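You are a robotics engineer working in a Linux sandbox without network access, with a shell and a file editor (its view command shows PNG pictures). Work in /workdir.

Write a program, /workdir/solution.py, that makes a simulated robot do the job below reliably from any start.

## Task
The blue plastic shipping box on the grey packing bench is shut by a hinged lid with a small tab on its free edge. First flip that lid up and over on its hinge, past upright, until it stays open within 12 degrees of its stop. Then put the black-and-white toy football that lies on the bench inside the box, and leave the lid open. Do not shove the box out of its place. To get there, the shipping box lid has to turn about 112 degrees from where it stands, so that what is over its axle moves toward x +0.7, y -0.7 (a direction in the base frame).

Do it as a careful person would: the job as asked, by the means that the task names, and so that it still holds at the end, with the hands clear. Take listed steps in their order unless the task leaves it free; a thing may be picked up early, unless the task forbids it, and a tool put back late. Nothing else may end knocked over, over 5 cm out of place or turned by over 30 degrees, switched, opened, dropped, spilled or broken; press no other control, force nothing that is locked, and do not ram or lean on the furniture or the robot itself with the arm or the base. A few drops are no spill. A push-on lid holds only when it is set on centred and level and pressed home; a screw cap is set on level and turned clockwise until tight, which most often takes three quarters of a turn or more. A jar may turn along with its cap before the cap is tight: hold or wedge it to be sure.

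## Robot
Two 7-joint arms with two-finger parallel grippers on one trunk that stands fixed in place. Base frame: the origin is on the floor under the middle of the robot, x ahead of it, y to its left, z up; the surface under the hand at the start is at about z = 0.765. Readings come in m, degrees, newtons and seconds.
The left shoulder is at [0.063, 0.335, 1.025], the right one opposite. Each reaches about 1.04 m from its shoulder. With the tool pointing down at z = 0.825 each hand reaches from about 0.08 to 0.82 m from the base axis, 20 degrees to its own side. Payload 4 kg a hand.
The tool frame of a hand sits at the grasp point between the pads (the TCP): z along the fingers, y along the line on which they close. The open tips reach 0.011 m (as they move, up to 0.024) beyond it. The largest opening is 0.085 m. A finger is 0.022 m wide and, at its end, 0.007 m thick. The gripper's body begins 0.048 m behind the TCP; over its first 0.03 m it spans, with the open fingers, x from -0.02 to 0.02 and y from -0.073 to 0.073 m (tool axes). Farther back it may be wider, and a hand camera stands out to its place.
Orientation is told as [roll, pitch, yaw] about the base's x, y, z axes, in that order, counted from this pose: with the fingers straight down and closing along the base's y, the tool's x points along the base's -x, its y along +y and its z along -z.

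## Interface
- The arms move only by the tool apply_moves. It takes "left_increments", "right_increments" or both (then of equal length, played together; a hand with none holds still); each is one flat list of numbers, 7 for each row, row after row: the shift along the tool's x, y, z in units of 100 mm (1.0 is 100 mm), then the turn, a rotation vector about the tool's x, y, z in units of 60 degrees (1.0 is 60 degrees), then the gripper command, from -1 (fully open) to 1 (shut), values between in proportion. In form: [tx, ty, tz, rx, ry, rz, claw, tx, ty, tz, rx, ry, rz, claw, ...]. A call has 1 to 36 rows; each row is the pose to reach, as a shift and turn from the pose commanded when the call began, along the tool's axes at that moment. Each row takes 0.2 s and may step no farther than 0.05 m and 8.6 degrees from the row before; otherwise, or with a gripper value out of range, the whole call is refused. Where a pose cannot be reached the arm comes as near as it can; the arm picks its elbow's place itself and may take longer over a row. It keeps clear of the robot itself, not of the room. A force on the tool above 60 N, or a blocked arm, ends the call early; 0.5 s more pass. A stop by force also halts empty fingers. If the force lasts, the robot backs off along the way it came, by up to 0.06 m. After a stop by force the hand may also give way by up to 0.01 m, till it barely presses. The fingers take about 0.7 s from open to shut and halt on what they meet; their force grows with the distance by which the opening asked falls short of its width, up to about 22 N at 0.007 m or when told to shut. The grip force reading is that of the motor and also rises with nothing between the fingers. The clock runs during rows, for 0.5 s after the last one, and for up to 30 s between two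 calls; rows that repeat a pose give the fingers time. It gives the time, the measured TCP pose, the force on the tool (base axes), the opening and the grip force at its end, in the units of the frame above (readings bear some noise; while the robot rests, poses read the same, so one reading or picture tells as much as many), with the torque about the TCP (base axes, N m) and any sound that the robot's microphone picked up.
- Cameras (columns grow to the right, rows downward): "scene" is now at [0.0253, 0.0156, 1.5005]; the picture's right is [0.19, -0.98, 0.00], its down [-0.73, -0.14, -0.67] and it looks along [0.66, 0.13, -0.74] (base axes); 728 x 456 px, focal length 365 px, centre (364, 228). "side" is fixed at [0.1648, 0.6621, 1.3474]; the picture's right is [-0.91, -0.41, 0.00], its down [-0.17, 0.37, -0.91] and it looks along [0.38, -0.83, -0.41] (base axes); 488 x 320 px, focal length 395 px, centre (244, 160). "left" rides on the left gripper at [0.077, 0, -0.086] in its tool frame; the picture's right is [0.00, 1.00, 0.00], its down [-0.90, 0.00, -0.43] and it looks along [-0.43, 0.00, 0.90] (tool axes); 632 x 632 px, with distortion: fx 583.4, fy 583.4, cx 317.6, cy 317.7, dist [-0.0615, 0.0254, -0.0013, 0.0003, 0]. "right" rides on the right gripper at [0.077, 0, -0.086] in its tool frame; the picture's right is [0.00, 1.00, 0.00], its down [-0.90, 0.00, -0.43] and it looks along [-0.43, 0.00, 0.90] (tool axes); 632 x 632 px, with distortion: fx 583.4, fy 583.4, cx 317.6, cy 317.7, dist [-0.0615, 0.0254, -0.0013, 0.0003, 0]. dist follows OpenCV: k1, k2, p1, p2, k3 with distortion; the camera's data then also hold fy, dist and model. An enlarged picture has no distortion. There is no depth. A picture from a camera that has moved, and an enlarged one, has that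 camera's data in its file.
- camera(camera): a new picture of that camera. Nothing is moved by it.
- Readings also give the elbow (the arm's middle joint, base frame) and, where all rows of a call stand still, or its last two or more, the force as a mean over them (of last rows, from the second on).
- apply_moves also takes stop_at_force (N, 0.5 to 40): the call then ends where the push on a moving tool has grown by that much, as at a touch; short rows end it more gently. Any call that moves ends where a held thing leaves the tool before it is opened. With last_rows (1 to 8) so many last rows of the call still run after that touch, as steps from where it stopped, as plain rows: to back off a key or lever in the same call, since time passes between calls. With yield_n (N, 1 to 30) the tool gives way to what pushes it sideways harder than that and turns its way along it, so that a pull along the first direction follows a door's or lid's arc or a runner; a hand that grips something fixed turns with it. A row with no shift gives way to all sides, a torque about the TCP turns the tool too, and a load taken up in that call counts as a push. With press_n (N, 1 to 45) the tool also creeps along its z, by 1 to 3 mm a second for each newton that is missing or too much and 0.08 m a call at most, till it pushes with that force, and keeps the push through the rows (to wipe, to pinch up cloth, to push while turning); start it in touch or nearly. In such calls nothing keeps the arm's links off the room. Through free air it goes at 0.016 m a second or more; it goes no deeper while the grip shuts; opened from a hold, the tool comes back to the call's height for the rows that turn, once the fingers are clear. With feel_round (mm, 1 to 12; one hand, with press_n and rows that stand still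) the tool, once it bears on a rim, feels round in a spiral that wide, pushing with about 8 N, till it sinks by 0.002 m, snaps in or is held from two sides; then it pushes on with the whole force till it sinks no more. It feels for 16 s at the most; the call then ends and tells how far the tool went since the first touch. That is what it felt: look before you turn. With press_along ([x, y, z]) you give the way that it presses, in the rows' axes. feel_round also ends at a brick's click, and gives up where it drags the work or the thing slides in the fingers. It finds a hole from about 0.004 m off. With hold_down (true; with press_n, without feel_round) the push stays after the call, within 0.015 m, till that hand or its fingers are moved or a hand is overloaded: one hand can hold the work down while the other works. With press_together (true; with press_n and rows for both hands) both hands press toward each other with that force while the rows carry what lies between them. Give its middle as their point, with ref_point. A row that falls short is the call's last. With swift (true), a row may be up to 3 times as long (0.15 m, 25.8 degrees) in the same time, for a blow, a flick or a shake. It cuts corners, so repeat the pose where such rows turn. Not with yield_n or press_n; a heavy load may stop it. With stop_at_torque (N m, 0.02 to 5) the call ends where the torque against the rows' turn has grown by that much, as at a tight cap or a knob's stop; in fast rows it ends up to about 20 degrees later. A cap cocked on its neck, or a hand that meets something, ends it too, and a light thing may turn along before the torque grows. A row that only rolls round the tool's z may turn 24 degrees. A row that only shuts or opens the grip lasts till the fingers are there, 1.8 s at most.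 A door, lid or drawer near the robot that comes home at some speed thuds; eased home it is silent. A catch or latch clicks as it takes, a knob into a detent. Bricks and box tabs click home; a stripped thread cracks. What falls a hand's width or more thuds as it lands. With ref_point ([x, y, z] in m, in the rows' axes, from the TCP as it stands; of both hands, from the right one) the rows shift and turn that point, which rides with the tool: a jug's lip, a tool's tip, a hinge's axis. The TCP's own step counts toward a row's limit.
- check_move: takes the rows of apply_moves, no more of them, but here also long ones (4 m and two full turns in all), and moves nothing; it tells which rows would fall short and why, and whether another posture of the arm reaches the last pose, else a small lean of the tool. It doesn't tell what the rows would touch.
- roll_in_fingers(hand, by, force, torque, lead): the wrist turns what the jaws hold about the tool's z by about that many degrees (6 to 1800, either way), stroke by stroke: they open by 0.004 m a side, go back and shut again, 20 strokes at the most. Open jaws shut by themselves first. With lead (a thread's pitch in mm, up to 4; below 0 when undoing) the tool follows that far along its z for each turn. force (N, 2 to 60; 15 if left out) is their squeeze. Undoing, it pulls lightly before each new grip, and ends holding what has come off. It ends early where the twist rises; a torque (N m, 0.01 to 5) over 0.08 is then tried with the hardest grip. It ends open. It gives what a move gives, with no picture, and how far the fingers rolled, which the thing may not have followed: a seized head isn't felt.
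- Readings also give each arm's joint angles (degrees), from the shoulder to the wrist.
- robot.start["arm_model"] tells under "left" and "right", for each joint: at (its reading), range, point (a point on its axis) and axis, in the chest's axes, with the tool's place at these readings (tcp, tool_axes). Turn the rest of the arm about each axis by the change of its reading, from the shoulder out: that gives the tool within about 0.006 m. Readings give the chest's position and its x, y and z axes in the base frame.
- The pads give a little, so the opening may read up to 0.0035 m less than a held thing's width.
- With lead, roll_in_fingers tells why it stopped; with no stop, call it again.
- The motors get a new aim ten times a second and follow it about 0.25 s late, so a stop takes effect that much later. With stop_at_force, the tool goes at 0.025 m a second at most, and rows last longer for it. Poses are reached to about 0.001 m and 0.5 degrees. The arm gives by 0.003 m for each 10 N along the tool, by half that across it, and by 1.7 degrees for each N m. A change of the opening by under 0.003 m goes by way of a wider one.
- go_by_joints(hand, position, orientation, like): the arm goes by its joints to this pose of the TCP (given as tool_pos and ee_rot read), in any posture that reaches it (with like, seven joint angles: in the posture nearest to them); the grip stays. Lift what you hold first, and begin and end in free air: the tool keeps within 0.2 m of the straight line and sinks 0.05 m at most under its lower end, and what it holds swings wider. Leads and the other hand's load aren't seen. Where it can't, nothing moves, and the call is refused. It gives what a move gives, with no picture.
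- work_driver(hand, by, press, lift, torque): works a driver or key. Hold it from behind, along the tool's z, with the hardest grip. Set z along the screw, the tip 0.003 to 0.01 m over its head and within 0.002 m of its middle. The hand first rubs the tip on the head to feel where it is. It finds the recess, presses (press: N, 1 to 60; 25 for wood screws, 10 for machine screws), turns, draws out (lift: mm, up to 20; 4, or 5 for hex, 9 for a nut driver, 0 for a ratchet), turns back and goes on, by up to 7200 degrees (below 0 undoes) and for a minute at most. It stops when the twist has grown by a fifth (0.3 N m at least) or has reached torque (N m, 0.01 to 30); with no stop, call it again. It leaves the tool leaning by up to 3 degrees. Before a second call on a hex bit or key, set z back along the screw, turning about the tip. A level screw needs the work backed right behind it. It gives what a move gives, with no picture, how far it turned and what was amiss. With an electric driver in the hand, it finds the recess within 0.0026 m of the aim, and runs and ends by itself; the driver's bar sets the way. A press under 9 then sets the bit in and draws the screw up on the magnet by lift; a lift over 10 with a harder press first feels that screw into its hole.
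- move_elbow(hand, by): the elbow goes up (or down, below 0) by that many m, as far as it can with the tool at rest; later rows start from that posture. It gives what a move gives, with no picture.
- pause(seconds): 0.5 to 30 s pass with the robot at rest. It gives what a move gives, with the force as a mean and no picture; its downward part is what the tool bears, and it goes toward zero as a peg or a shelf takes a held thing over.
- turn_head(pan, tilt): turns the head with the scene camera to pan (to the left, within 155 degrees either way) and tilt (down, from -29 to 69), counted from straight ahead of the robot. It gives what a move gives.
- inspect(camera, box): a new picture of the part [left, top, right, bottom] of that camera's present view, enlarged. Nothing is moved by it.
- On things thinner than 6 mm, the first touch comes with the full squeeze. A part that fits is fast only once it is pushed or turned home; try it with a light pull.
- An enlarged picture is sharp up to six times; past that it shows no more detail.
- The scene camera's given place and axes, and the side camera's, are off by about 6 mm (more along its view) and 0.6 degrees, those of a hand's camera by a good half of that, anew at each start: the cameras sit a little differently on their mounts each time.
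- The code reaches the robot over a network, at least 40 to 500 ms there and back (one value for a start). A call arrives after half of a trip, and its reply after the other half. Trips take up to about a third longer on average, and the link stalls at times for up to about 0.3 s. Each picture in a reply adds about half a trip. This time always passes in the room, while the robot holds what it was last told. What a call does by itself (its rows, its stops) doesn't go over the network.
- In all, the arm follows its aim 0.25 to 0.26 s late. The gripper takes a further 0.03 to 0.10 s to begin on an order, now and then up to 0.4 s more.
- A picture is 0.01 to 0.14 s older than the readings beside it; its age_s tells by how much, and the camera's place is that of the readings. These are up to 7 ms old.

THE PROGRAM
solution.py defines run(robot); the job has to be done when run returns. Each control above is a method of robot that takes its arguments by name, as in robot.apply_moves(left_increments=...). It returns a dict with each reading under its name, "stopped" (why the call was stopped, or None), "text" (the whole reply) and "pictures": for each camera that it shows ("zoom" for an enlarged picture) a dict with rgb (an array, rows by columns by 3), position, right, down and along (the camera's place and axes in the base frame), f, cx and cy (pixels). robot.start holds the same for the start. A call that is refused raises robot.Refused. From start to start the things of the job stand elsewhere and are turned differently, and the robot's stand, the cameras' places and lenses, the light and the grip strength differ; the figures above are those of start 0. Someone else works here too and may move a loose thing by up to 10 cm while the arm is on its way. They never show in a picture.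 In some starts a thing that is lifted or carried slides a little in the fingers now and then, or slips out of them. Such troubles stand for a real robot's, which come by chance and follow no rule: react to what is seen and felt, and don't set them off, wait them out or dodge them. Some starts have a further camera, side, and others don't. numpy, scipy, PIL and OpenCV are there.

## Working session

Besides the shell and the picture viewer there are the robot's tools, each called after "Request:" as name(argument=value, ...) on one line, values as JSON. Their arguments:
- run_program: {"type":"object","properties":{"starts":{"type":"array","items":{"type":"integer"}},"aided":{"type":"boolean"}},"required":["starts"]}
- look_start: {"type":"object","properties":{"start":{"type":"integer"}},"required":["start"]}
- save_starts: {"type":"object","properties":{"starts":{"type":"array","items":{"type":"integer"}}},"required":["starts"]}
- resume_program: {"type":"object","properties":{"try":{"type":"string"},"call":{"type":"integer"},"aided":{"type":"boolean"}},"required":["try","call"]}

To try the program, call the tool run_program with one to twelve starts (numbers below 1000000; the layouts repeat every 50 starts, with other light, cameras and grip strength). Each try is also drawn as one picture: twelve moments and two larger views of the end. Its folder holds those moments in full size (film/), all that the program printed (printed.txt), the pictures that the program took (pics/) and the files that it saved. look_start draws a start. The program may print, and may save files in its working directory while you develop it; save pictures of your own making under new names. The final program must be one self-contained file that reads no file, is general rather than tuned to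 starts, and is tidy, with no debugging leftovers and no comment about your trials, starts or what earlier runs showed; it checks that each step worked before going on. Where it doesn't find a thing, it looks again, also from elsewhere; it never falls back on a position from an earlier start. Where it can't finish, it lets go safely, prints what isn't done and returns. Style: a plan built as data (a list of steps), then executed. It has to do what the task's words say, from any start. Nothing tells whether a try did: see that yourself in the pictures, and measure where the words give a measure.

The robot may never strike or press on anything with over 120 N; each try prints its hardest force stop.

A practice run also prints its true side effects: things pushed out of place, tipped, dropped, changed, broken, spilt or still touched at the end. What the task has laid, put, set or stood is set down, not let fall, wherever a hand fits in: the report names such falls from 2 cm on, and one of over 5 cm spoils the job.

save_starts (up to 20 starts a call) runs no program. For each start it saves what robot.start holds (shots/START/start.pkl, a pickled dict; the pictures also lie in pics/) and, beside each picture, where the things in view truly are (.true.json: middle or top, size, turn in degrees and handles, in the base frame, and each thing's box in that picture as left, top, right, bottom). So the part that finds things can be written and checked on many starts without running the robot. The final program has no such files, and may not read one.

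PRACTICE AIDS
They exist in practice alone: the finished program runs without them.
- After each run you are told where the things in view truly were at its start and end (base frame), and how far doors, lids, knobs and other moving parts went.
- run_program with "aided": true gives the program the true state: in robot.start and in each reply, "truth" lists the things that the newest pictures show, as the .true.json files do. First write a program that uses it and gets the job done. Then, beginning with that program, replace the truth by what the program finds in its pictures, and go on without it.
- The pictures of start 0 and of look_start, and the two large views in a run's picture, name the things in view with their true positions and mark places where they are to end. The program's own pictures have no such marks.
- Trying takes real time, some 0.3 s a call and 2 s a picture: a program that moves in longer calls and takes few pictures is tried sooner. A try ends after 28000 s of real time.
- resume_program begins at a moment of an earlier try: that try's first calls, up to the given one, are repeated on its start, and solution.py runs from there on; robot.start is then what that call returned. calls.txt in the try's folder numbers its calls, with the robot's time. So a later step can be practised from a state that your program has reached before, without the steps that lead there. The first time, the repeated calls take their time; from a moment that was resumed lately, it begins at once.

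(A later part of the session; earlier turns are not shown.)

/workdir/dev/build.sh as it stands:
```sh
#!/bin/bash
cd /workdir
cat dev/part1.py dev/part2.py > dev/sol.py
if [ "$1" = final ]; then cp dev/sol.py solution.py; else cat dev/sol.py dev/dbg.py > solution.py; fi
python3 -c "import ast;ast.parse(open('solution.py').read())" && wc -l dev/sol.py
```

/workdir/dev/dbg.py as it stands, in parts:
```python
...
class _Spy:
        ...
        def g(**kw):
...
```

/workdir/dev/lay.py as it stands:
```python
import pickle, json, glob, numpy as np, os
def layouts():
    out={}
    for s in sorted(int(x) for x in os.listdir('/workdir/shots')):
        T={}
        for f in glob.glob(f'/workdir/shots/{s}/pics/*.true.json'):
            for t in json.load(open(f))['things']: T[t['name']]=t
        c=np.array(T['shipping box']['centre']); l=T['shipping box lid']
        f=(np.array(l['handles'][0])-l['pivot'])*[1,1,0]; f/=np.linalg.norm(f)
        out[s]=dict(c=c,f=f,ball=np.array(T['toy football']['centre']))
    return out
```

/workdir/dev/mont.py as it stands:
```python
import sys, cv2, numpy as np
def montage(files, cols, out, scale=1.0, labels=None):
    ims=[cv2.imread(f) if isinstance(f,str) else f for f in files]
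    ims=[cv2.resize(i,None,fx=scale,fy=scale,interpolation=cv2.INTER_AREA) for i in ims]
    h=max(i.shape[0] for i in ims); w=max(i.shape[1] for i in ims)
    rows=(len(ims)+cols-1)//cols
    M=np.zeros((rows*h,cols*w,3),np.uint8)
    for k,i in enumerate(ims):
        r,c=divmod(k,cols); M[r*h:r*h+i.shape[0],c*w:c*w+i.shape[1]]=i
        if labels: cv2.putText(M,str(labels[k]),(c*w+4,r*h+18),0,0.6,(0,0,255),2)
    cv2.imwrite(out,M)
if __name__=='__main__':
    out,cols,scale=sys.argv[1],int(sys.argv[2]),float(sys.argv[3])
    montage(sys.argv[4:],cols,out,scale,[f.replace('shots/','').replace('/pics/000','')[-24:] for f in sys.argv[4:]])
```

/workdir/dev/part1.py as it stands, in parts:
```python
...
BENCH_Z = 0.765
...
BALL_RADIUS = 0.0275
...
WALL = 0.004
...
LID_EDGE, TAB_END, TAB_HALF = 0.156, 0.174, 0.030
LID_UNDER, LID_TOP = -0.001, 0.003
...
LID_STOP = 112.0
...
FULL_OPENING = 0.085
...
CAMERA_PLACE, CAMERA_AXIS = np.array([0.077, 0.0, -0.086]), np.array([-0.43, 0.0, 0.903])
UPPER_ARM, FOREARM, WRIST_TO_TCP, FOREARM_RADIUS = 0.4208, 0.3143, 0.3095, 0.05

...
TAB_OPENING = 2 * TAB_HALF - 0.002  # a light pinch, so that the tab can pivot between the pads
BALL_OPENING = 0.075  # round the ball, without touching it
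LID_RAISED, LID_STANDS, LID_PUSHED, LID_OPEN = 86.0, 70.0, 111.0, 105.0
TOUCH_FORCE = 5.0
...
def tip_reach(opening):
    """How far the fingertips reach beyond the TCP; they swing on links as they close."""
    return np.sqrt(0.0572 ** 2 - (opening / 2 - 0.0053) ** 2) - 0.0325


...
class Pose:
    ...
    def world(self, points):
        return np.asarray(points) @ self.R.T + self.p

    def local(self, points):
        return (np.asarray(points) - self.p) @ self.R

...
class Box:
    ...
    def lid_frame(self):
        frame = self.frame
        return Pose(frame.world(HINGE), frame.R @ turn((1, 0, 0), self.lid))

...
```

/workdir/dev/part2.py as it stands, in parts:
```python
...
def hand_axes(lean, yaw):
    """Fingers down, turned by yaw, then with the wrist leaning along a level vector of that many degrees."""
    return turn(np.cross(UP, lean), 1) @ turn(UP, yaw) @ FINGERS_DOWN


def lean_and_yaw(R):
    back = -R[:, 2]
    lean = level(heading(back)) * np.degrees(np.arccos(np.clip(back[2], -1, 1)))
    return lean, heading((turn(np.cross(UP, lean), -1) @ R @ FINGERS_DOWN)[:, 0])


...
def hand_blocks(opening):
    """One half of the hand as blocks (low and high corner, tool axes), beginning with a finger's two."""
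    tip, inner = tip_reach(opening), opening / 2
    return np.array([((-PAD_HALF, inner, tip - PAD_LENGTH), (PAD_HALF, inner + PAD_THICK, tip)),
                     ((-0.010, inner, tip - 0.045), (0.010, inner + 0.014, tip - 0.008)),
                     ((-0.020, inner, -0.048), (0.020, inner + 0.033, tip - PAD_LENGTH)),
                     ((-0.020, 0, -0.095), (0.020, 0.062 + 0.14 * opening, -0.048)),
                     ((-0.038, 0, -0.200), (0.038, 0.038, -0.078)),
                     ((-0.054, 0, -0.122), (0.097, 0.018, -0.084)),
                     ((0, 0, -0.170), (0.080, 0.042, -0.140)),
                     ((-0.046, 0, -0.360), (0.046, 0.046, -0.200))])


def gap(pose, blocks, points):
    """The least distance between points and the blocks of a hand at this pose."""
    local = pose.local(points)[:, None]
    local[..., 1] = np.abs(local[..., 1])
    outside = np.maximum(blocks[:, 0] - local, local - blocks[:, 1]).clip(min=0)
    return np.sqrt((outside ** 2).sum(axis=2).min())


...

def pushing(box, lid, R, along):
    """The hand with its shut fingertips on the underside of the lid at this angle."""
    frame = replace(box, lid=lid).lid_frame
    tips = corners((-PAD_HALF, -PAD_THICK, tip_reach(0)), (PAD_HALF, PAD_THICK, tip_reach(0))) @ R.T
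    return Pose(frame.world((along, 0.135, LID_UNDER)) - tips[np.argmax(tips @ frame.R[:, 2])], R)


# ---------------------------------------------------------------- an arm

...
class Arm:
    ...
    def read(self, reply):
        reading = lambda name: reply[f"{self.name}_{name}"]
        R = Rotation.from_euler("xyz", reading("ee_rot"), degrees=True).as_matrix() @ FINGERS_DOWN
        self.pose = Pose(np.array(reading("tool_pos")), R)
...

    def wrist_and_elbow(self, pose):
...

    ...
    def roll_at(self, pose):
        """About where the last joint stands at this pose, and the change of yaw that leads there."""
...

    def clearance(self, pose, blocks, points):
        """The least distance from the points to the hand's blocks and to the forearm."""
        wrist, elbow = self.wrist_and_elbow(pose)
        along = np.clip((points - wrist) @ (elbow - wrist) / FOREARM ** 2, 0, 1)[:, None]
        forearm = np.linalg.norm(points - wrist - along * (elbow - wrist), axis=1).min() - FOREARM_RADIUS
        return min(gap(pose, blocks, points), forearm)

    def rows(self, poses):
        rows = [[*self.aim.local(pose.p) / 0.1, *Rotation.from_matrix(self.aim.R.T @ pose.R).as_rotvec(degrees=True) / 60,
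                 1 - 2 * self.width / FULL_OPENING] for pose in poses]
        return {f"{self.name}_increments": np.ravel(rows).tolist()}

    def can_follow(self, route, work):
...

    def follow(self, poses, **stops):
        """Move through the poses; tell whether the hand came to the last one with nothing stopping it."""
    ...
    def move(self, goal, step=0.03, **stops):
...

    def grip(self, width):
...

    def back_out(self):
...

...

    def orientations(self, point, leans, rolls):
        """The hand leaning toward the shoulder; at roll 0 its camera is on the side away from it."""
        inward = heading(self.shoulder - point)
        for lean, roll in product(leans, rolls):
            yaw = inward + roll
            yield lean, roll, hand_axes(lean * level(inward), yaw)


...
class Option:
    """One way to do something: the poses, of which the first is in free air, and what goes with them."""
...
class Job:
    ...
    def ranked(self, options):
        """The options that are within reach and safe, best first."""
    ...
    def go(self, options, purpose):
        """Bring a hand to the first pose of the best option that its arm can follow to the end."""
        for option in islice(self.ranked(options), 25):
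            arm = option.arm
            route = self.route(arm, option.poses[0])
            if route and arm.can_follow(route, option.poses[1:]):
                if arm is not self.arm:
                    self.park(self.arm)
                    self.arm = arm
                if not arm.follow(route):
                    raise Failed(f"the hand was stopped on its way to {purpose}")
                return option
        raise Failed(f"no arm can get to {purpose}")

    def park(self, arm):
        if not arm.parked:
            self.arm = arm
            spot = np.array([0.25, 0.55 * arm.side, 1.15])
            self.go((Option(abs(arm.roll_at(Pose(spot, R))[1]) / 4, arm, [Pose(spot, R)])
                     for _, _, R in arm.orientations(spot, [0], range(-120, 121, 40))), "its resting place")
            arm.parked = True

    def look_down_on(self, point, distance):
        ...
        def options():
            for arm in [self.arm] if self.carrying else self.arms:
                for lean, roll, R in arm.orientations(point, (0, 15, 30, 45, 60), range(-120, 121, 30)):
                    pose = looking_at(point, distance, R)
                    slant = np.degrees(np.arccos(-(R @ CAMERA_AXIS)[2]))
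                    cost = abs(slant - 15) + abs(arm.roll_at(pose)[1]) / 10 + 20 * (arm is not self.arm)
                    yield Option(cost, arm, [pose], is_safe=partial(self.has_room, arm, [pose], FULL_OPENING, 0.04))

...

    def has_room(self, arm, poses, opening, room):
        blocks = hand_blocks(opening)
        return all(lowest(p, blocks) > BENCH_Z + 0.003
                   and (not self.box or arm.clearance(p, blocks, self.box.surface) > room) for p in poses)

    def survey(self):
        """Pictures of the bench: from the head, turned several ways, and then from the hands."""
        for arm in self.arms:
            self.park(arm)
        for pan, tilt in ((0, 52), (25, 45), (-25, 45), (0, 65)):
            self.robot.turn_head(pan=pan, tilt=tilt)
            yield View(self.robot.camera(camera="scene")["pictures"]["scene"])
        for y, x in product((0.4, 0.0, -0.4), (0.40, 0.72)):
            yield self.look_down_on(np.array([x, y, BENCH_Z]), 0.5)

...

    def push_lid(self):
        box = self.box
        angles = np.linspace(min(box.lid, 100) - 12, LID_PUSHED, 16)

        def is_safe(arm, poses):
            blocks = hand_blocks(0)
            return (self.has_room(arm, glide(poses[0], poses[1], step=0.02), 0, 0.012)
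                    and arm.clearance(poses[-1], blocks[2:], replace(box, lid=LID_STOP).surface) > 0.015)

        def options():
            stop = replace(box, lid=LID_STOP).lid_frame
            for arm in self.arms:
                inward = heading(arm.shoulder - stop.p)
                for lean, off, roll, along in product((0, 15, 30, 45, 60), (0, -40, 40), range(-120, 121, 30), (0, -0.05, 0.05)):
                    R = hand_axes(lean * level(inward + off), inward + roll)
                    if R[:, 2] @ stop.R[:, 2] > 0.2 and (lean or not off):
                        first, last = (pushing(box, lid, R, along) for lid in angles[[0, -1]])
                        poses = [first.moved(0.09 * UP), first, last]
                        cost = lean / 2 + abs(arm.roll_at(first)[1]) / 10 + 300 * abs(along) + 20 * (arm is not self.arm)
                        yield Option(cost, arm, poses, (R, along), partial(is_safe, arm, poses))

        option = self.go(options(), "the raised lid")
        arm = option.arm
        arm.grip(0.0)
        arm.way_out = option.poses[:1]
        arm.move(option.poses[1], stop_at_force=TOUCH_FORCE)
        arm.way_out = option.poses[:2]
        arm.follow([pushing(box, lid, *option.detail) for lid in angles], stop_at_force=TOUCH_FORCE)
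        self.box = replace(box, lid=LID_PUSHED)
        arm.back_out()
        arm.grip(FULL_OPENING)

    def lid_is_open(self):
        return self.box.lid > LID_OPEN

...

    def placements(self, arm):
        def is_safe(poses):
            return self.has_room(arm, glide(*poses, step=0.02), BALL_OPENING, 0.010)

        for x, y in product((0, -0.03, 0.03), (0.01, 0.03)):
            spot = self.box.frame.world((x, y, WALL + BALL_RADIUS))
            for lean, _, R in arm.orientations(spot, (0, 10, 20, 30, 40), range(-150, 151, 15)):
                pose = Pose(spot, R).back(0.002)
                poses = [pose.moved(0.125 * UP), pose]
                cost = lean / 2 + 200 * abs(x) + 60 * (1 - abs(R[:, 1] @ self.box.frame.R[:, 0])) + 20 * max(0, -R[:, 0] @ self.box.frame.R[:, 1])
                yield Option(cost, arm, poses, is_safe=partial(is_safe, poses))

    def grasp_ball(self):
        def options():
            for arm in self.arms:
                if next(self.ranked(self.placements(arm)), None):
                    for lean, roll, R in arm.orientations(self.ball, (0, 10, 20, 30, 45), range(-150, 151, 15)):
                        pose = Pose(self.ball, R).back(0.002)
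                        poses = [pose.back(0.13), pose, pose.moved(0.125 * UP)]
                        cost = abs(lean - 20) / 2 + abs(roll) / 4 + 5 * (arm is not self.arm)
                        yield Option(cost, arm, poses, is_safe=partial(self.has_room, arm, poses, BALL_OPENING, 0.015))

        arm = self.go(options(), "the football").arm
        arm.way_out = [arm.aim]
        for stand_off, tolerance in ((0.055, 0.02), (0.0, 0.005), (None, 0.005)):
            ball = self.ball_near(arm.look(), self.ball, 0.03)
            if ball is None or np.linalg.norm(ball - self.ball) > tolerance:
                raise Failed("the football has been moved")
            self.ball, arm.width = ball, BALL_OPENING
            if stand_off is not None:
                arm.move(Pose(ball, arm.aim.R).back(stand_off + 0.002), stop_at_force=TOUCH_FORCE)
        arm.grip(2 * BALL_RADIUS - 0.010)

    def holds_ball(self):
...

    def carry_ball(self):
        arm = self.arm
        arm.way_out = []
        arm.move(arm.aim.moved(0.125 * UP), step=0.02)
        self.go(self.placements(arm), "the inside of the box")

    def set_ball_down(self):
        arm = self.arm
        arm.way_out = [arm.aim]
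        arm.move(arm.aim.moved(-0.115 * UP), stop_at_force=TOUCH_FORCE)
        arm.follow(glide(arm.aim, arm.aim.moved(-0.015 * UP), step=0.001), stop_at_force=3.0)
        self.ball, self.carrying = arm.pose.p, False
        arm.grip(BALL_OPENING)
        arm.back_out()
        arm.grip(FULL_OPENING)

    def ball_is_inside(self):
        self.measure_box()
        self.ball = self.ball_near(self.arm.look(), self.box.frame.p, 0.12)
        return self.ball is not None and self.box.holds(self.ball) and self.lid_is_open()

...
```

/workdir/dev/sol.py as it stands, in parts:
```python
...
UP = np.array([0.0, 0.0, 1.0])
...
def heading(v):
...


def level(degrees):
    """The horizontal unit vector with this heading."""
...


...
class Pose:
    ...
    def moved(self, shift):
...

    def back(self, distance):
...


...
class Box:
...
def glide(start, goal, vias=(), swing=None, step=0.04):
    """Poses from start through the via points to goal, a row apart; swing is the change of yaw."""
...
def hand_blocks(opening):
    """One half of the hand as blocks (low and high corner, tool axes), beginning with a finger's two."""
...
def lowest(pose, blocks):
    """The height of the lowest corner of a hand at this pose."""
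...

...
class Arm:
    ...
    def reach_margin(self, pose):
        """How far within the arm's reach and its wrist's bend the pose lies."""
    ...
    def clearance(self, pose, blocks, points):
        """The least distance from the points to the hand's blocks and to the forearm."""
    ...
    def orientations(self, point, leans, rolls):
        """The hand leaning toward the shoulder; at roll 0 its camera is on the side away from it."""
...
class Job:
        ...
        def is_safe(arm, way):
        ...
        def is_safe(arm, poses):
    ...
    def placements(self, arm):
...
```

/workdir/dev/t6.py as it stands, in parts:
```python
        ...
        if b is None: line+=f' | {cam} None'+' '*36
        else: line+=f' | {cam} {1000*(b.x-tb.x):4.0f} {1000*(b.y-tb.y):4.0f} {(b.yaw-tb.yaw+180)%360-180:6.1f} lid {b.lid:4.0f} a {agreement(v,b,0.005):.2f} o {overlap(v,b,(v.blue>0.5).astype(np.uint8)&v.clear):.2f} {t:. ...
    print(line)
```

```bash
cd /workdir; head -70 runs/011_start0/printed.txt | cut -c1-230
```

```text
== find the box t=0
    #2 t=3.9 left 15 rows -> [0.2497, 0.5506, 1.1501] rpy [0.0, 0.1, 109.0] open 0.0854 grip 0.0 F [0.5, -0.1, 0.5] J [-5, -6, 40, 91, 3, 93, 116]  
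    went to its resting place: left cost 27 lean 0 margin 0.070 
    #4 t=8.0 right 15 rows -> [0.2492, -0.5515, 1.1491] rpy [0.0, 0.0, -109.1] open 0.0853 grip 0.0 F [-0.5, -0.1, -0.5] J [-41, -3, 8, 91, 0, 92, 120]  
    went to its resting place: right cost 27 lean 0 margin 0.070 
    #6 camera scene TRUE box(0.546,0.057,46.2,lid -0.0) ball [0.749, -0.033, 0.792]
   box Box(0.5376,0.0638,45.8,lid 0.0) ball [ 0.741  -0.024   0.7925] cpu 1.0
== measure the box t=9.3
    #8 t=15.5 right 17 rows -> [0.4566, 0.0581, 1.129] rpy [16.1, 25.4, -106.0] open 0.0853 grip 0.0 F [0.2, 0.4, -0.1] J [9, 19, -52, 84, 27, 57, 6]  
    went to a place to look from: right cost 1 lean 30 margin 0.180 
    #9 camera right TRUE box(0.546,0.057,46.2,lid -0.0) ball [0.749, -0.033, 0.792]
   box Box(0.5477,0.0564,46.0,lid 0.0) ball [ 0.741  -0.024   0.7925] cpu 1.7
== pinch the tab t=15.5
    check_move: row 15, 16, 17 (row 15: the arm would meet the other arm; short by 0.056 m and 0.0 degrees; another posture of the arm reaches the last pose)
    #12 t=23.5 right 20 rows -> [0.454, 0.1476, 0.96] rpy [-0.1, 20.0, 135.9] open 0.0853 grip 0.1 F [-1.1, -0.5, 0.7] J [55, 51, -14, 47, 30, 90, -110]  
    went to the tab: right cost 8 lean 20 margin 0.042 {'tilts': (20, 20), 'camera_side': -1, 'skew': 0}
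    #13 camera right TRUE box(0.546,0.057,46.2,lid -0.0) ball [0.749, -0.033, 0.792]
    fit Box(0.5472,0.0543,46.0,lid 0.0) agreement 1.00
    #14 t=27.0 right 3 rows -> [0.4683, 0.1318, 0.9016] rpy [-0.1, 20.1, 135.9] open 0.0853 grip 0.1 F [0.4, 0.1, -0.9] J [53, 52, -13, 55, 30, 80, -112]  
    #15 camera right TRUE box(0.546,0.057,46.2,lid -0.0) ball [0.749, -0.033, 0.792]
    fit Box(0.5474,0.0545,46.0,lid 0.0) agreement 1.00
    #16 t=29.6 right 2 rows -> [0.4767, 0.1222, 0.8639] rpy [-0.1, 20.0, 135.9] open 0.0853 grip 0.0 F [-0.5, 0.2, -0.3] J [51, 54, -14, 59, 32, 75, -114]  
    #17 camera right TRUE box(0.546,0.057,46.2,lid -0.0) ball [0.749, -0.033, 0.792]
    fit Box(0.5473,0.0545,46.0,lid 0.0) agreement 1.00
    #18 t=31.7 right 4 rows -> [0.4766, 0.1223, 0.8638] rpy [-0.1, 20.0, 135.9] open 0.0659 grip 0.1 F [0.0, 0.4, 0.2] J [51, 54, -14, 59, 32, 75, -114]  
    #19 t=33.4 right 4 rows -> [0.4767, 0.1225, 0.864] rpy [-0.2, 20.0, 135.9] open 0.06 grip 4.0 F [0.0, 0.3, 0.5] J [51, 54, -14, 59, 32, 75, -114]  
   box Box(0.5472,0.0544,45.9,lid 0.0) ball [ 0.741  -0.024   0.7925] cpu 0.8
== raise the lid t=33.4
    #20 t=40.0 right 30 rows -> [0.5899, 0.0114, 1.0308] rpy [-0.1, 19.9, 135.9] open 0.06 grip 3.1 F [0.0, 0.0, -1.6] J [38, 46, -14, 44, 30, 91, -91]  
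    #21 t=41.7 right 4 rows -> [0.5897, 0.0119, 1.0301] rpy [0.0, 20.0, 135.9] open 0.075 grip 0.1 F [-0.8, 0.5, 0.5] J [38, 46, -14, 44, 30, 91, -91]  
    #22 t=43.2 right 4 rows -> [0.5917, 0.0124, 1.09] rpy [-0.1, 19.9, 135.9] open 0.075 grip 0.0 F [-0.9, -0.2, -0.2] J [39, 48, -12, 29, 30, 102, -85]  
    #23 t=45.2 right 4 rows -> [0.5917, 0.0123, 1.0899] rpy [-0.1, 20.0, 135.9] open 0.0848 grip 0.1 F [0.1, -0.5, -0.3] J [39, 48, -12, 29, 30, 102, -85]  
   box Box(0.5472,0.0544,45.9,lid 86.0) ball [ 0.741  -0.024   0.7925] cpu 0.0
== see the lid stand t=45.2
    #25 t=48.5 right 12 rows -> [0.5248, -0.0235, 1.1749] rpy [-16.0, 25.7, -174.9] open 0.0848 grip 0.1 F [-0.6, 0.2, -0.4] J [5, 15, -36, 76, 10, 62, -31]  
    went to a place to look from: right cost 6 lean 30 margin 0.148 
    #26 camera right TRUE box(0.542,0.057,46.2,lid 94.8) ball [0.749, -0.033, 0.792]
   box Box(0.5443,0.0551,46.0,lid 94.0) ball [ 0.741  -0.024   0.7925] cpu 0.3
== push the lid to its stop t=48.5
    #28 t=51.9 right 9 rows -> [0.5694, 0.0278, 1.0932] rpy [-11.0, 28.2, 149.1] open 0.0848 grip 0.0 F [0.1, -0.3, -0.2] J [38, 31, -17, 65, 36, 72, -87]  
    went to the raised lid: right cost 19 lean 30 margin 0.108 
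    #29 t=54.0 right 4 rows -> [0.5691, 0.028, 1.0933] rpy [-11.1, 28.2, 149.2] open 0.0002 grip 16.4 F [0.1, -0.6, 0.2] J [38, 31, -17, 65, 36, 72, -87]  
    #30 t=58.2 right 4 rows -> [0.5683, 0.0266, 1.0018] rpy [-11.0, 28.2, 149.2] open 0.0002 grip 16.1 F [-1.2, 0.1, -0.3] J [37, 34, -16, 78, 41, 59, -96]  
    #31 t=62.1 right 16 rows -> [0.6176, -0.0205, 0.995] rpy [-11.0, 28.2, 149.1] open 0.0002 grip 15.8 F [-0.2, -0.4, 0.6] J [30, 34, -16, 78, 40, 55, -89]  
    #32 t=63.6 right 4 rows -> [0.5683, 0.0268, 1.0023] rpy [-11.1, 28.3, 149.1] open 0.0002 grip 16.5 F [0.6, 0.1, 0.4] J [38, 33, -15, 78, 40, 59, -96]  
    #33 t=65.2 right 5 rows -> [0.5697, 0.0262, 1.0938] rpy [-11.1, 28.2, 149.2] open 0.0002 grip 16.0 F [-0.3, -0.3, -1.1] J [37, 31, -18, 66, 37, 72, -87]  
    #34 t=67.5 right 4 rows -> [0.5699, 0.026, 1.0939] rpy [-11.1, 28.2, 149.1] open 0.0852 grip 0.2 F [-0.3, 0.5, 0.5] J [37, 31, -18, 65, 37, 72, -87]  
   box Box(0.5443,0.0551,46.0,lid 111.0) ball [ 0.741  -0.024   0.7925] cpu 0.4
== see the lid stay open t=67.5
    #36 t=70.2 right 9 rows -> [0.5216, -0.0231, 1.175] rpy [-16.0, 25.8, -174.7] open 0.0852 grip 0.1 F [0.9, -1.1, -0.6] J [5, 15, -36, 76, 9, 62, -31]  
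    went to a place to look from: right cost 4 lean 30 margin 0.149 
    #37 camera right TRUE box(0.542,0.057,46.2,lid 112.0) ball [0.749, -0.033, 0.792]
   box Box(0.5436,0.0561,46.1,lid 111.1) ball [ 0.741  -0.024   0.7925] cpu 0.4
== find the football t=70.2
    #39 t=73.0 right 7 rows -> [0.6898, -0.1229, 1.0181] rpy [-26.5, 14.4, 141.2] open 0.0852 grip 0.1 F [-1.0, -0.3, -0.7] J [4, 32, -21, 78, 12, 42, -61]  
    went to a place to look from: right cost 17 lean 30 margin 0.155 
    #40 camera right TRUE box(0.542,0.057,46.2,lid 112.0) ball [0.749, -0.033, 0.792]
   box Box(0.5436,0.0561,46.1,lid 111.1) ball [ 0.749  -0.035   0.7925] cpu 0.2
== grasp the football t=73.0
   box Box(0.5436,0.0561,46.1,lid 111.1) ball [ 0.749  -0.035   0.7925] cpu 0.5
Could not grasp the football: no arm can get to the football.
    #41 t=75.6 right 4 rows -> [0.6894, -0.123, 1.0184] rpy [-26.5, 14.6, 141.2] open 0.0752 grip 0.0 F [0.0, -0.7, -1.3] J [4, 32, -20, 78, 12, 42, -61]  
    #42 t=77.3 right 4 rows -> [0.6894, -0.123, 1.0184] rpy [-26.5, 14.6, 141.2] open 0.0852 grip 0.1 F [0.1, -0.1, 0.0] J [4, 32, -20, 78, 12, 42, -61]  
== find the football t=77.3
    #44 t=78.9 right 4 rows -> [0.7082, -0.0942, 1.0316] rpy [-15.8, 25.7, 170.1] open 0.0852 grip 0.1 F [0.3, -0.2, -0.4] J [5, 36, -25, 70, 19, 48, -38]  
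    went to a place to look from: right cost 3 lean 30 margin 0.127 
    #45 camera right TRUE box(0.542,0.057,46.2,lid 112.0) ball [0.749, -0.033, 0.792]
   box Box(0.5436,0.0561,46.1,lid 111.1) ball [ 0.751  -0.036   0.7925] cpu 0.2
== grasp the football t=78.9
   box Box(0.5436,0.0561,46.1,lid 111.1) ball [ 0.751  -0.036   0.7925] cpu 0.5
```

```bash
cd /workdir; cat > dev/fake.py <<'E'
import sys; sys.path.insert(0,'/workdir/dev')
from sol import *
import pickle
class Fake:
    class Refused(Exception): pass
    def __init__(s):
        s.start={}
        for h,sd in (('left',1),('right',-1)):
            s.start.update({h+'_tool_pos':[0.25,0.55*sd,1.15],h+'_ee_rot':[0,0,109*sd],h+'_opening':0.085,h+'_joint angles':[0]*6+[118]})
    def check_move(s,**k): return {}
def job_for(box,ball):
    j=Job(Fake()); j.box=box; j.ball=ball
    for a in j.arms: a.parked=True
    return j
E
cat > dev/t7.py <<'E'
from fake import *
j=job_for(Box(0.5436,0.0561,46.1,111),np.array([0.75,-0.035,0.7925]))
arm=j.arms[1]
o=list(j.placements(arm)); print(len(o), sum(x.is_safe() for x in o))
x=sorted(o,key=lambda x:x.cost)[0]
for p in glide(*x.poses,step=0.02): print(p.p, lowest(p,hand_blocks(0.075)), arm.clearance(p,hand_blocks(0.075),j.box.surface), arm.reach_margin(p))
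for lean, roll, R in arm.orientations(j.ball, (0, 20), (0,90)):
    pose = Pose(j.ball, R).back(0.002)
    print(lean,roll,[(round(lowest(p,hand_blocks(0.075)),3),round(arm.clearance(p,hand_blocks(0.075),j.box.surface),3),round(arm.reach_margin(p),3)) for p in [pose.back(0.13), pose, pose.moved(0.125 * UP)]])
E
cd dev; python3 t7.py
```

```text
630 25
[0.52198347 0.07690205 0.90564286] 0.8908670705285658 0.051377110894183 0.08264472453666638
[0.52198347 0.07690205 0.88778571] 0.873009927671423 0.03871623485942974 0.08767860195613875
[0.52198347 0.07690205 0.86992857] 0.8551527848142801 0.03156012138108277 0.09225059251354739
[0.52198347 0.07690205 0.85207143] 0.8372956419571373 0.03113663549978388 0.09635066647074897
[0.52198347 0.07690205 0.83421429] 0.8194384990999944 0.02146068244390788 0.09996958108817744
[0.52198347 0.07690205 0.81635714] 0.8015813562428517 0.020308080194780403 0.10309897686816649
[0.52198347 0.07690205 0.7985    ] 0.7837242133857087 0.020183493747567616 0.10573146837887881
0 0 [(np.float64(0.91), np.float64(0.002), np.float64(-0.05)), (np.float64(0.78), np.float64(0.017), np.float64(-0.026)), (np.float64(0.905), np.float64(0.002), np.float64(-0.049))]
0 90 [(np.float64(0.91), np.float64(0.011), np.float64(-0.05)), (np.float64(0.78), np.float64(0.004), np.float64(-0.026)), (np.float64(0.905), np.float64(0.006), np.float64(-0.049))]
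20 0 [(np.float64(0.899), np.float64(0.0), np.float64(0.102)), (np.float64(0.777), np.float64(0.0), np.float64(0.082)), (np.float64(0.902), np.float64(0.0), np.float64(0.059))]
20 90 [(np.float64(0.887), np.float64(0.0), np.float64(0.102)), (np.float64(0.765), np.float64(0.0), np.float64(0.082)), (np.float64(0.89), np.float64(0.0), np.float64(0.059))]
```

```bash
cd /workdir; python3 - <<'E'
s=open('dev/part2.py').read()
s=s.replace('''    def orientations(self, point, leans, rolls):
        """The hand leaning toward the shoulder; at roll 0 its camera is on the side away from it."""
        inward = heading(self.shoulder - point)
        for lean, roll in product(leans, rolls):
            yaw = inward + roll
            yield lean, roll, hand_axes(lean * level(inward), yaw)
''','''    def orientations(self, point, leans, asides=(0,), roll_step=30):
        """The hand leaning toward the shoulder, or aside of that, and rolled in steps from where its
        camera is on the side away from the shoulder."""
        inward = heading(self.shoulder - point)
        for lean, aside, roll in product(leans, asides, range(-150, 151, roll_step)):
            if lean or not aside:
                yield lean, roll, hand_axes(lean * level(inward + aside), inward + roll)
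''')
s=s.replace("arm.orientations(spot, [0], range(-120, 121, 40)))","arm.orientations(spot, [0]))")
s=s.replace("arm.orientations(point, (0, 15, 30, 45, 60), range(-120, 121, 30))","arm.orientations(point, (0, 15, 30, 45, 60))")
s=s.replace('''                inward = heading(arm.shoulder - stop.p)
                for lean, off, roll, along in product((0, 15, 30, 45, 60), (0, -40, 40), range(-120, 121, 30), (0, -0.05, 0.05)):
                    R = hand_axes(lean * level(inward + off), inward + roll)
                    if R[:, 2] @ stop.R[:, 2] > 0.2 and (lean or not off):
''','''                for (lean, _, R), along in product(arm.orientations(stop.p, (0, 15, 30, 45, 60), (0, -40, 40)), (0, -0.05, 0.05)):
                    if R[:, 2] @ stop.R[:, 2] > 0.2:
''')
s=s.replace("arm.orientations(spot, (0, 10, 20, 30, 40), range(-150, 151, 15))","arm.orientations(spot, (0, 10, 20, 30, 40), (0, -45, 45), 15)")
s=s.replace("arm.orientations(self.ball, (0, 10, 20, 30, 45), range(-150, 151, 15))","arm.orientations(self.ball, (0, 10, 20, 30, 45), (0, -30, 30, -60, 60, -90, 90), 15)")
s=s.replace('''            arm = option.arm
            route = self.route(arm, option.poses[0])
            if route and arm.can_follow(route, option.poses[1:]):
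                if arm is not self.arm:
                    self.park(self.arm)
                    self.arm = arm
                if not''','''            arm = option.arm
            if arm is not self.arm:
                self.park(self.arm)
                self.arm = arm
            route = self.route(arm, option.poses[0])
            if route and arm.can_follow(route, option.poses[1:]):
                if not''')
open('dev/part2.py','w').write(s)
E
dev/build.sh
cat > dev/t8.py <<'E'
from fake import *
from lay import layouts
import time
class Got(Exception): pass
def first(j,fn):
    def go(options,purpose):
        o=next(j.ranked(options),None); raise Got(o)
    j.go=go
    try: fn()
    except Got as g: return g.args[0]
def desc(o):
    if o is None: return 'NONE'.ljust(20)
    l,_=lean_and_yaw(o.poses[0].R)
    return f"{o.arm.name[0]} l{np.linalg.norm(l):2.0f} m{1000*min(map(o.arm.reach_margin,o.poses)):3.0f} c{o.cost:3.0f}".ljust(20)
def test(box,ball):
    t=time.time(); j=job_for(box,ball); a=first(j,j.pinch_tab)
    j=job_for(replace(box,lid=88),ball); b=first(j,j.push_lid)
    j=job_for(replace(box,lid=112),ball); c=first(j,j.grasp_ball)
    d=[next(j.ranked(j.placements(arm)),None) for arm in j.arms]
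    return a,b,c,d,time.time()-t
if __name__=='__main__':
  for s,L in layouts().items():
    box=Box(L['c'][0],L['c'][1],heading(L['f'])-90,0)
    a,b,c,d,t=test(box,np.append(L['ball'][:2],0.7925))
    print(f'{s:2d}',desc(a),str(tuple(a.detail.keywords.values())).ljust(22) if a else '',desc(b),desc(c),desc(d[0]),desc(d[1]),f'{t:.1f}s')
E
cd dev; python3 t8.py
```

```text
891 dev/sol.py
 0 l l10 m 84 c  2      ((10, 10), -1, 0)      l l15 m 63 c 11      r l45 m 51 c 32      l l 0 m142 c  9      r l 0 m 75 c  0      2.1s
 1 l l25 m113 c 15      ((-25, -25), 1, 0)     l l 0 m 96 c 15      l l20 m183 c  0      l l 0 m167 c  0      r l 0 m 37 c  0      2.0s
 2 l l10 m 52 c  8      ((-10, -10), -1, 0)    l l30 m124 c 16      l l20 m 47 c  0      l l 0 m 69 c  0      r l10 m 45 c  6      2.6s
 3 l l 0 m 79 c  2      ((0, 0), -1, 0)        l l15 m115 c  9      l l20 m 48 c  0      l l 0 m154 c  0      NONE                 2.7s
 4 r l45 m 36 c 30      ((-45, -45), 1, 0)     NONE                 NONE                 NONE                 NONE                 3.2s
 5 l l20 m151 c 12      ((-20, -20), -1, 0)    l l 0 m 75 c 19      r l20 m 62 c  5      l l 0 m123 c  0      r l10 m 56 c  5      2.1s
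 6 l l 0 m118 c  2      ((0, 0), -1, 0)        l l 0 m 68 c 18      r l30 m 89 c 10      l l 0 m161 c  0      r l 0 m 43 c  1      2.2s
 7 l l 0 m100 c  2      ((0, 0), -1, 0)        l l15 m121 c 15      r l20 m176 c  5      l l 0 m164 c  0      r l 0 m115 c 20      2.1s
 8 l l22 m 37 c 80      ((20, 65), -1, -10)    l l45 m 48 c 23      NONE                 NONE                 NONE                 4.0s
 9 l l20 m 55 c  8      ((20, 20), -1, 0)      l l30 m112 c 15      l l20 m191 c  0      l l 0 m 77 c  0      NONE                 2.5s
10 l l20 m 63 c  8      ((20, 20), -1, 0)      l l30 m 62 c 16      NONE                 l l 0 m 67 c  4      r l 0 m105 c  0      2.5s
11 l l 0 m 56 c  2      ((0, 0), -1, 0)        l l15 m 94 c 13      r l20 m180 c  5      l l 0 m146 c  0      r l 0 m126 c  0      2.1s
12 l l25 m112 c 15      ((-25, -25), 1, 0)     l l 0 m 44 c 18      l l20 m 39 c  0      l l 0 m 60 c  0      r l20 m 21 c 20      2.8s
13 l l25 m 40 c 15      ((-25, -25), 1, 0)     l l30 m 87 c 15      l l20 m 40 c  0      l l10 m 52 c  5      NONE                 2.9s
14 l l20 m 86 c 15      ((20, 35), -1, 0)      l l30 m 38 c 17      l l20 m116 c  0      l l20 m 77 c 13      r l20 m 28 c 31      2.8s
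15 l l10 m 62 c  8      ((-10, -10), -1, 0)    l l 0 m 61 c 22      r l20 m 82 c  5      l l 0 m 72 c  0      r l 0 m 65 c  0      2.2s
16 l l20 m 46 c  8      ((20, 20), -1, 0)      l l30 m 76 c 16      l l30 m 66 c  5      l l 0 m 65 c 20      r l10 m 50 c  6      2.7s
17 l l 0 m 38 c  2      ((0, 0), -1, 0)        l l 0 m 62 c 16      r l20 m196 c  5      l l 0 m 80 c  0      r l20 m 16 c 10      3.5s
18 l l 0 m118 c  2      ((0, 0), -1, 0)        l l30 m130 c 18      l l20 m 94 c  0      l l 0 m163 c  0      NONE                 2.3s
19 l l25 m119 c 15      ((-25, -25), 1, 0)     l l 0 m 46 c 19      l l20 m188 c  0      l l 0 m 48 c  0      r l20 m 44 c 12      2.8s
20 l l20 m 70 c 12      ((-20, -20), -1, 0)    l l 0 m 35 c 17      l l20 m 64 c  0      l l 0 m 45 c  1      r l20 m 60 c 10      2.8s
21 l l25 m 66 c 15      ((-25, -25), 1, 0)     NONE                 l l45 m 68 c 12      l l10 m 51 c  5      NONE                 2.2s
22 l l 0 m 89 c  2      ((0, 0), -1, 0)        l l15 m139 c 11      r l20 m 80 c  5      l l 0 m173 c 20      r l 0 m145 c  0      2.1s
23 l l 0 m 78 c  2      ((0, 0), -1, 0)        l l15 m115 c 13      l l20 m185 c  0      l l 0 m154 c  0      r l10 m 59 c 25      2.1s
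24 r l10 m 43 c  8      ((10, 10), -1, 0)      l l30 m 68 c 19      r l20 m110 c  5      l l10 m 65 c  8      r l 0 m111 c  0      2.2s
25 l l 0 m 74 c  2      ((0, 0), -1, 0)        l l30 m150 c 16      l l30 m 79 c  5      l l 0 m109 c  0      r l 0 m 68 c  1      2.1s
26 l l 0 m114 c  2      ((0, 0), -1, 0)        l l15 m128 c 11      l l20 m182 c  0      l l 0 m176 c  0      NONE                 3.4s
27 r l10 m 44 c 12      ((-10, -10), -1, 0)    r l 0 m 48 c 36      r l20 m169 c  5      l l20 m 70 c 11      r l 0 m 53 c  0      2.2s
28 l l 0 m129 c  2      ((0, 0), -1, 0)        l l 0 m 97 c 15      l l20 m 74 c  0      l l 0 m174 c  0      r l20 m  3 c 10      3.1s
29 l l10 m 80 c  8      ((-10, -10), -1, 0)    l l 0 m 68 c 16      l l20 m110 c  0      l l 0 m 88 c  0      NONE                 2.4s
```

```bash
cd /workdir; ls runs/011_start0/film | head -20; python3 dev/mont.py dev/m1.png 2 0.8 $(ls runs/011_start0/film/* | sed -n '4p;5p;8p;9p')
```

```text
00_0s.png
01_9s.png
02_16s.png
03_30s.png
04_40s.png
05_52s.png
06_58s.png
07_70s.png
08_76s.png
09_87s.png
10_92s.png
11_99s.png
```

View /workdir/dev/m1.png

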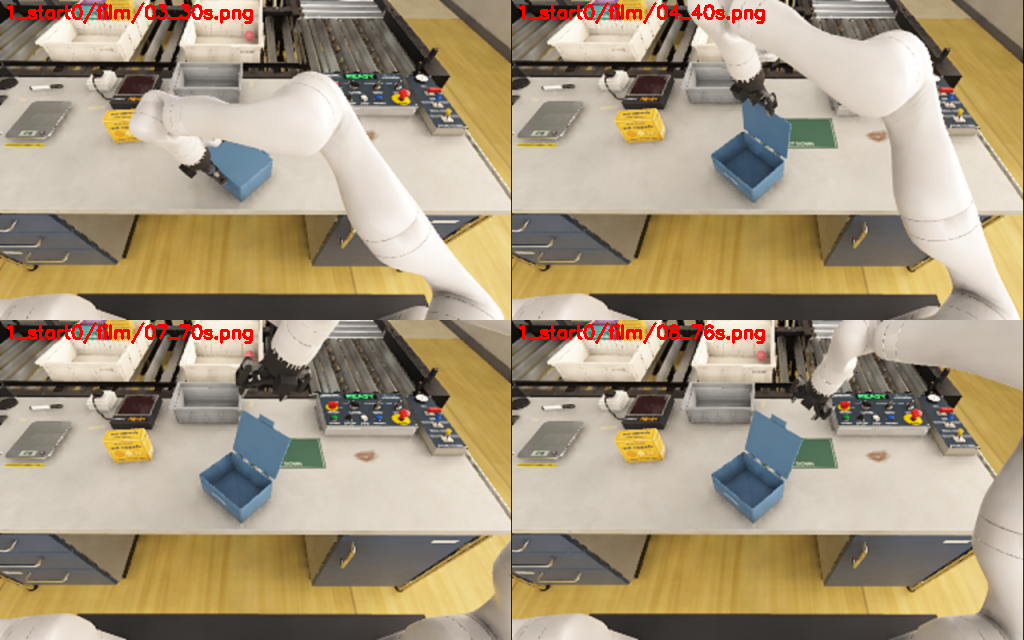

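```bash
cd /workdir; python3 - <<'E'
s=open('dev/part2.py').read()
old=s[s.index('def pushing'):s.index('# ---------------------------------------------------------------- an arm')]
s=s.replace(old,'''def pushing(box, lid, R, spot):
    """The hand with its shut fingers against the underside of the lid at this angle, their tips at a
    spot of it. Fingers that lean over the lid touch its edge instead."""
    frame = replace(box, lid=lid).lid_frame
    pose = Pose(frame.world((*spot, 0)), R).back(tip_reach(0))
    edges = [(x, side * high[1], z) for low, high in hand_blocks(0)[:2]
             for x, side, z in product((low[0], high[0]), (1, -1), np.linspace(low[2], high[2], 20))]
    x, y, z = frame.local(pose.world(edges)).T
    under_lid = y < np.where(np.abs(x) < TAB_HALF, TAB_END, LID_EDGE)
    return pose.moved((LID_UNDER - z[under_lid].max()) * frame.R[:, 2])


''')
s=s.replace('''                     ((-0.038, 0, -0.200), (0.038, 0.038, -0.078)),''','''                     ((-0.036, 0, -0.170), (0.036, 0.036, -0.078)),''')
s=s.replace('''                     ((0, 0, -0.170), (0.080, 0.042, -0.140)),
                     ((-0.046, 0, -0.360), (0.046, 0.046, -0.200))])''','''                     ((0, 0, -0.170), (0.080, 0.042, -0.140))])''')
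old=s[s.index('    def clearance'):s.index('    def rows')]
s=s.replace(old,'''    def clearance(self, pose, blocks, points):
        """The least distance from the points to the hand's blocks, the wrist and the forearm."""
        wrist, elbow = self.wrist_and_elbow(pose)
        distances = [gap(pose, blocks, points)]
        for link in (pose.back(0.15).p - wrist, elbow - wrist):
            along = np.clip((points - wrist) @ link / (link @ link), 0, 1)[:, None]
            distances.append(np.linalg.norm(points - wrist - along * link, axis=1).min() - LINK_RADIUS)
        return min(distances)

''')
old=s[s.index('    def push_lid'):s.index('    def lid_is_open')]
s=s.replace(old,'''    def push_lid(self):
        box = self.box
        angles = np.linspace(min(box.lid, 100) - 12, LID_PUSHED, 16)

        def is_safe(arm, way):
            first, body = way(angles[0]), hand_blocks(0)[2:]
            return (self.has_room(arm, glide(first.moved(0.07 * UP), first, step=0.02), 0, 0.012)
                    and all(arm.clearance(way(lid), body, replace(box, lid=lid).surface) > 0.008
                            for lid in (box.lid, LID_PUSHED)))

        def options():
            normal = replace(box, lid=LID_STOP).lid_frame.R[:, 2]
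            for arm, spot in product(self.arms, ((0, 0.158), (-0.065, 0.140), (0.065, 0.140))):
                for lean, _, R in arm.orientations(box.lid_frame.p, (0, 15, 30, 45, 60), (0, -40, 40)):
                    way = partial(pushing, box, R=R, spot=spot)
                    first = way(angles[0])
                    cost = (lean / 2 + abs(arm.roll_at(first)[1]) / 10 + 10 * bool(spot[0])
                            + 40 * (R[:, 2] @ normal < 0.2) + 20 * (arm is not self.arm))
                    yield Option(cost, arm, [first.moved(0.07 * UP), first, way(LID_PUSHED)], way, partial(is_safe, arm, way))

        option = self.go(options(), "the raised lid")
        arm = option.arm
        arm.grip(0.0)
        arm.way_out = option.poses[:1]
        arm.move(option.poses[1], stop_at_force=TOUCH_FORCE)
        arm.way_out = option.poses[:2]
        arm.follow([option.detail(lid) for lid in angles], stop_at_force=TOUCH_FORCE)
        self.box = replace(box, lid=LID_PUSHED)
        arm.back_out()
        arm.grip(FULL_OPENING)

''')
old=s[s.index('    def placements'):s.index('        arm = self.go(options(), "the football").arm')]
s=s.replace(old,'''    def placements(self, arm):
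        """Ways down into the box. A leaning hand ends higher if a finger would meet the floor first."""
        frame, shut = self.box.frame, hand_blocks(2 * BALL_RADIUS)
        for x, y in product((0, -0.03, 0.03), (0.01, 0.03)):
            spot = frame.world((x, y, WALL + BALL_RADIUS))
            for lean, _, R in arm.orientations(spot, (0, 10, 20, 25, 30, 40), (0, -40, 40), 15):
                pose = Pose(spot, R).back(0.002)
                fall = max(0.0, BENCH_Z + WALL + 0.002 - lowest(pose, shut))
                pose = pose.moved(fall * UP)
                cost = lean / 2 + 200 * abs(x) + 3000 * fall + 40 * (1 - abs(R[:, 1] @ frame.R[:, 0]))
                for rise in (UP, R[:, 2] / R[2, 2]) if fall < 0.012 else ():
                    poses = [pose.moved(0.10 * rise), pose]
                    yield Option(cost, arm, poses, is_safe=partial(self.has_way, arm, *poses, RELEASE_OPENING, 0.010))

    def grasp_ball(self):
        def options():
            for arm in self.arms:
                if next(self.ranked(self.placements(arm)), None):
                    for lean, roll, R in arm.orientations(self.ball, (0, 10, 20, 30, 45), range(-90, 91, 30), 15):
                        pose = Pose(self.ball, R).back(0.002)
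                        poses = [pose.back(0.125 / -R[2, 2]), pose]
                        cost = abs(lean - 20) / 2 + abs(roll) / 4 + 5 * (arm is not self.arm)
                        if lowest(pose, hand_blocks(2 * BALL_RADIUS)) > BENCH_Z + 0.004:
                            yield Option(cost, arm, poses, is_safe=partial(self.has_way, arm, *poses, BALL_OPENING, 0.015))

''')
old=s[s.index('    def has_room'):s.index('    def survey')]
s=s.replace(old,'''    def has_way(self, arm, start, goal, opening, room):
        """Whether the hand keeps this much room from the box all the way from start to goal."""
        blocks = hand_blocks(opening)
        return not self.box or all(arm.clearance(pose, blocks, self.box.surface) > room
                                   for pose in glide(goal, start, step=0.02) + [goal])

''')
s=s.replace("partial(self.has_room, arm, [pose], FULL_OPENING, 0.04)","partial(self.has_way, arm, pose, pose, FULL_OPENING, 0.04)")
s=s.replace("self.has_room(arm, glide(first.moved(0.07 * UP), first, step=0.02), 0, 0.012)","self.has_way(arm, first.moved(0.07 * UP), first, 0, 0.012)")
old=s[s.index('    def carry_ball'):s.index('    def ball_is_inside')]
s=s.replace(old,'''    def carry_ball(self):
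        self.arm.back_out()
        if self.holds_ball():
            self.spot = self.go(self.placements(self.arm), "the inside of the box").poses[-1]

    def set_ball_down(self):
        arm = self.arm
        arm.way_out = [arm.aim]
        arm.move(self.spot.moved(0.005 * UP), stop_at_force=TOUCH_FORCE)
        arm.follow(glide(arm.aim, self.spot.moved(-0.005 * UP), step=0.001), stop_at_force=3.0)
        self.ball, self.carrying = arm.pose.p, False
        arm.grip(RELEASE_OPENING)
        arm.back_out()
        arm.grip(FULL_OPENING)

''')
open('dev/part2.py','w').write(s)
s=open('dev/part1.py').read()
s=s.replace("WRIST_TO_TCP, FOREARM_RADIUS = 0.4208, 0.3143, 0.3095, 0.05","WRIST_TO_TCP, LINK_RADIUS = 0.4208, 0.3143, 0.3095, 0.044")
s=s.replace("BALL_OPENING = 0.075  # round the ball, without touching it","BALL_OPENING, RELEASE_OPENING = 0.075, 0.067  # round the ball, without touching it")
open('dev/part1.py','w').write(s)
E
dev/build.sh; cd dev; python3 t8.py
```

```text
901 dev/sol.py
 0 l l10 m 84 c  2      ((10, 10), -1, 0)      l l15 m 44 c  8      r l30 m 42 c 25      l l 0 m165 c  0      r l 0 m 82 c  0      3.9s
 1 l l25 m113 c 15      ((-25, -25), 1, 0)     l l 0 m 94 c  0      l l20 m212 c  0      l l 0 m167 c  0      r l 0 m 44 c  0      5.1s
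 2 l l10 m 52 c  8      ((-10, -10), -1, 0)    l l15 m 83 c  8      l l20 m 69 c  0      l l 0 m 76 c  0      r l10 m 51 c  5      3.8s
 3 l l 0 m 79 c  2      ((0, 0), -1, 0)        l l 0 m 49 c  1      l l10 m 92 c  5      l l 0 m165 c  0      NONE                 3.9s
 4 r l45 m 36 c 30      ((-45, -45), 1, 0)     NONE                 l l20 m181 c  0      l l30 m 13 c 27      r l30 m 34 c 16      6.2s
 5 l l20 m151 c 12      ((-20, -20), -1, 0)    l l 0 m 62 c  1      r l20 m 85 c  5      l l 0 m131 c  0      r l10 m 67 c  5      3.8s
 6 l l 0 m118 c  2      ((0, 0), -1, 0)        l l 0 m 81 c  0      l l30 m 49 c  5      l l 0 m173 c  0      r l 0 m 51 c  0      3.7s
 7 l l 0 m100 c  2      ((0, 0), -1, 0)        l l 0 m 73 c  1      r l20 m204 c  5      l l 0 m175 c  0      r l 0 m123 c  0      3.7s
 8 l l22 m 37 c 80      ((20, 65), -1, -10)    l l45 m 41 c 23      l l20 m180 c  0      l l30 m 45 c 49      NONE                 5.8s
 9 l l20 m 55 c  8      ((20, 20), -1, 0)      l l30 m 90 c 15      l l20 m214 c  0      l l 0 m 85 c  0      r l40 m 39 c 67      5.6s
10 l l20 m 63 c  8      ((20, 20), -1, 0)      l l30 m 81 c 16      r l30 m 74 c 25      l l 0 m 92 c  0      r l 0 m113 c  0      4.0s
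11 l l 0 m 56 c  2      ((0, 0), -1, 0)        l l15 m 97 c  8      r l20 m209 c  5      l l 0 m154 c  0      r l 0 m126 c  0      4.6s
12 l l25 m112 c 15      ((-25, -25), 1, 0)     l l15 m 65 c  8      l l10 m 83 c  5      l l 0 m 68 c  0      r l20 m 42 c 16      3.9s
13 l l25 m 40 c 15      ((-25, -25), 1, 0)     l l15 m 44 c  8      l l20 m 63 c  0      l l10 m 62 c  5      r l25 m  2 c 39      6.4s
14 l l20 m 86 c 15      ((20, 35), -1, 0)      l l45 m 96 c 23      l l20 m141 c  0      l l10 m 64 c  5      r l20 m 51 c 14      5.5s
15 l l10 m 62 c  8      ((-10, -10), -1, 0)    l l15 m 96 c  9      r l20 m 82 c  5      l l 0 m 79 c  0      r l 0 m 72 c  0      6.2s
16 l l20 m 46 c  8      ((20, 20), -1, 0)      l l30 m 53 c 16      l l30 m 85 c  5      l l 0 m 73 c  0      r l10 m 44 c  5      4.2s
17 l l 0 m 38 c  2      ((0, 0), -1, 0)        l l15 m 99 c  9      r l20 m196 c  5      l l 0 m 87 c  0      r l20 m 39 c 10      4.4s
18 l l 0 m118 c  2      ((0, 0), -1, 0)        l l 0 m 82 c  0      l l20 m118 c  0      l l 0 m175 c  0      NONE                 6.6s
19 l l25 m119 c 15      ((-25, -25), 1, 0)     l l15 m 69 c  8      l l20 m217 c  0      l l 0 m 56 c  0      r l10 m 50 c  6      5.8s
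20 l l20 m 70 c 12      ((-20, -20), -1, 0)    l l15 m 47 c  9      l l20 m 64 c  0      l l 0 m 41 c  0      r l10 m 49 c  5      5.1s
21 l l25 m 66 c 15      ((-25, -25), 1, 0)     l l15 m 37 c 21      l l45 m 78 c 12      l l10 m 56 c  5      NONE                 5.2s
22 l l 0 m 89 c  2      ((0, 0), -1, 0)        l l 0 m 37 c  0      l l20 m 59 c  0      l l 0 m185 c  0      r l 0 m154 c  0      4.4s
23 l l 0 m 78 c  2      ((0, 0), -1, 0)        l l 0 m 47 c  0      l l20 m214 c  0      l l 0 m165 c  0      r l10 m 46 c  5      3.7s
24 r l10 m 43 c  8      ((10, 10), -1, 0)      l l30 m 47 c 16      r l20 m110 c  5      l l 0 m 53 c  0      r l 0 m119 c  0      3.7s
25 l l 0 m 74 c  2      ((0, 0), -1, 0)        l l 0 m 39 c  1      l l20 m 47 c  0      l l 0 m117 c  0      r l 0 m 76 c  0      3.8s
26 l l 0 m114 c  2      ((0, 0), -1, 0)        l l 0 m 85 c  1      l l20 m182 c  0      l l 0 m177 c  0      r l25 m  4 c 38      6.7s
27 r l10 m 44 c 12      ((-10, -10), -1, 0)    r l15 m 77 c 28      r l20 m169 c  5      l l10 m 41 c  5      r l 0 m 60 c  0      3.8s
28 l l 0 m129 c  2      ((0, 0), -1, 0)        l l 0 m 92 c  0      l l20 m 98 c  0      l l 0 m186 c  0      r l25 m 52 c 13      3.8s
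29 l l10 m 80 c  8      ((-10, -10), -1, 0)    l l 0 m 43 c  1      l l20 m135 c  0      l l 0 m 96 c  0      r l40 m 12 c 67      4.2s
```

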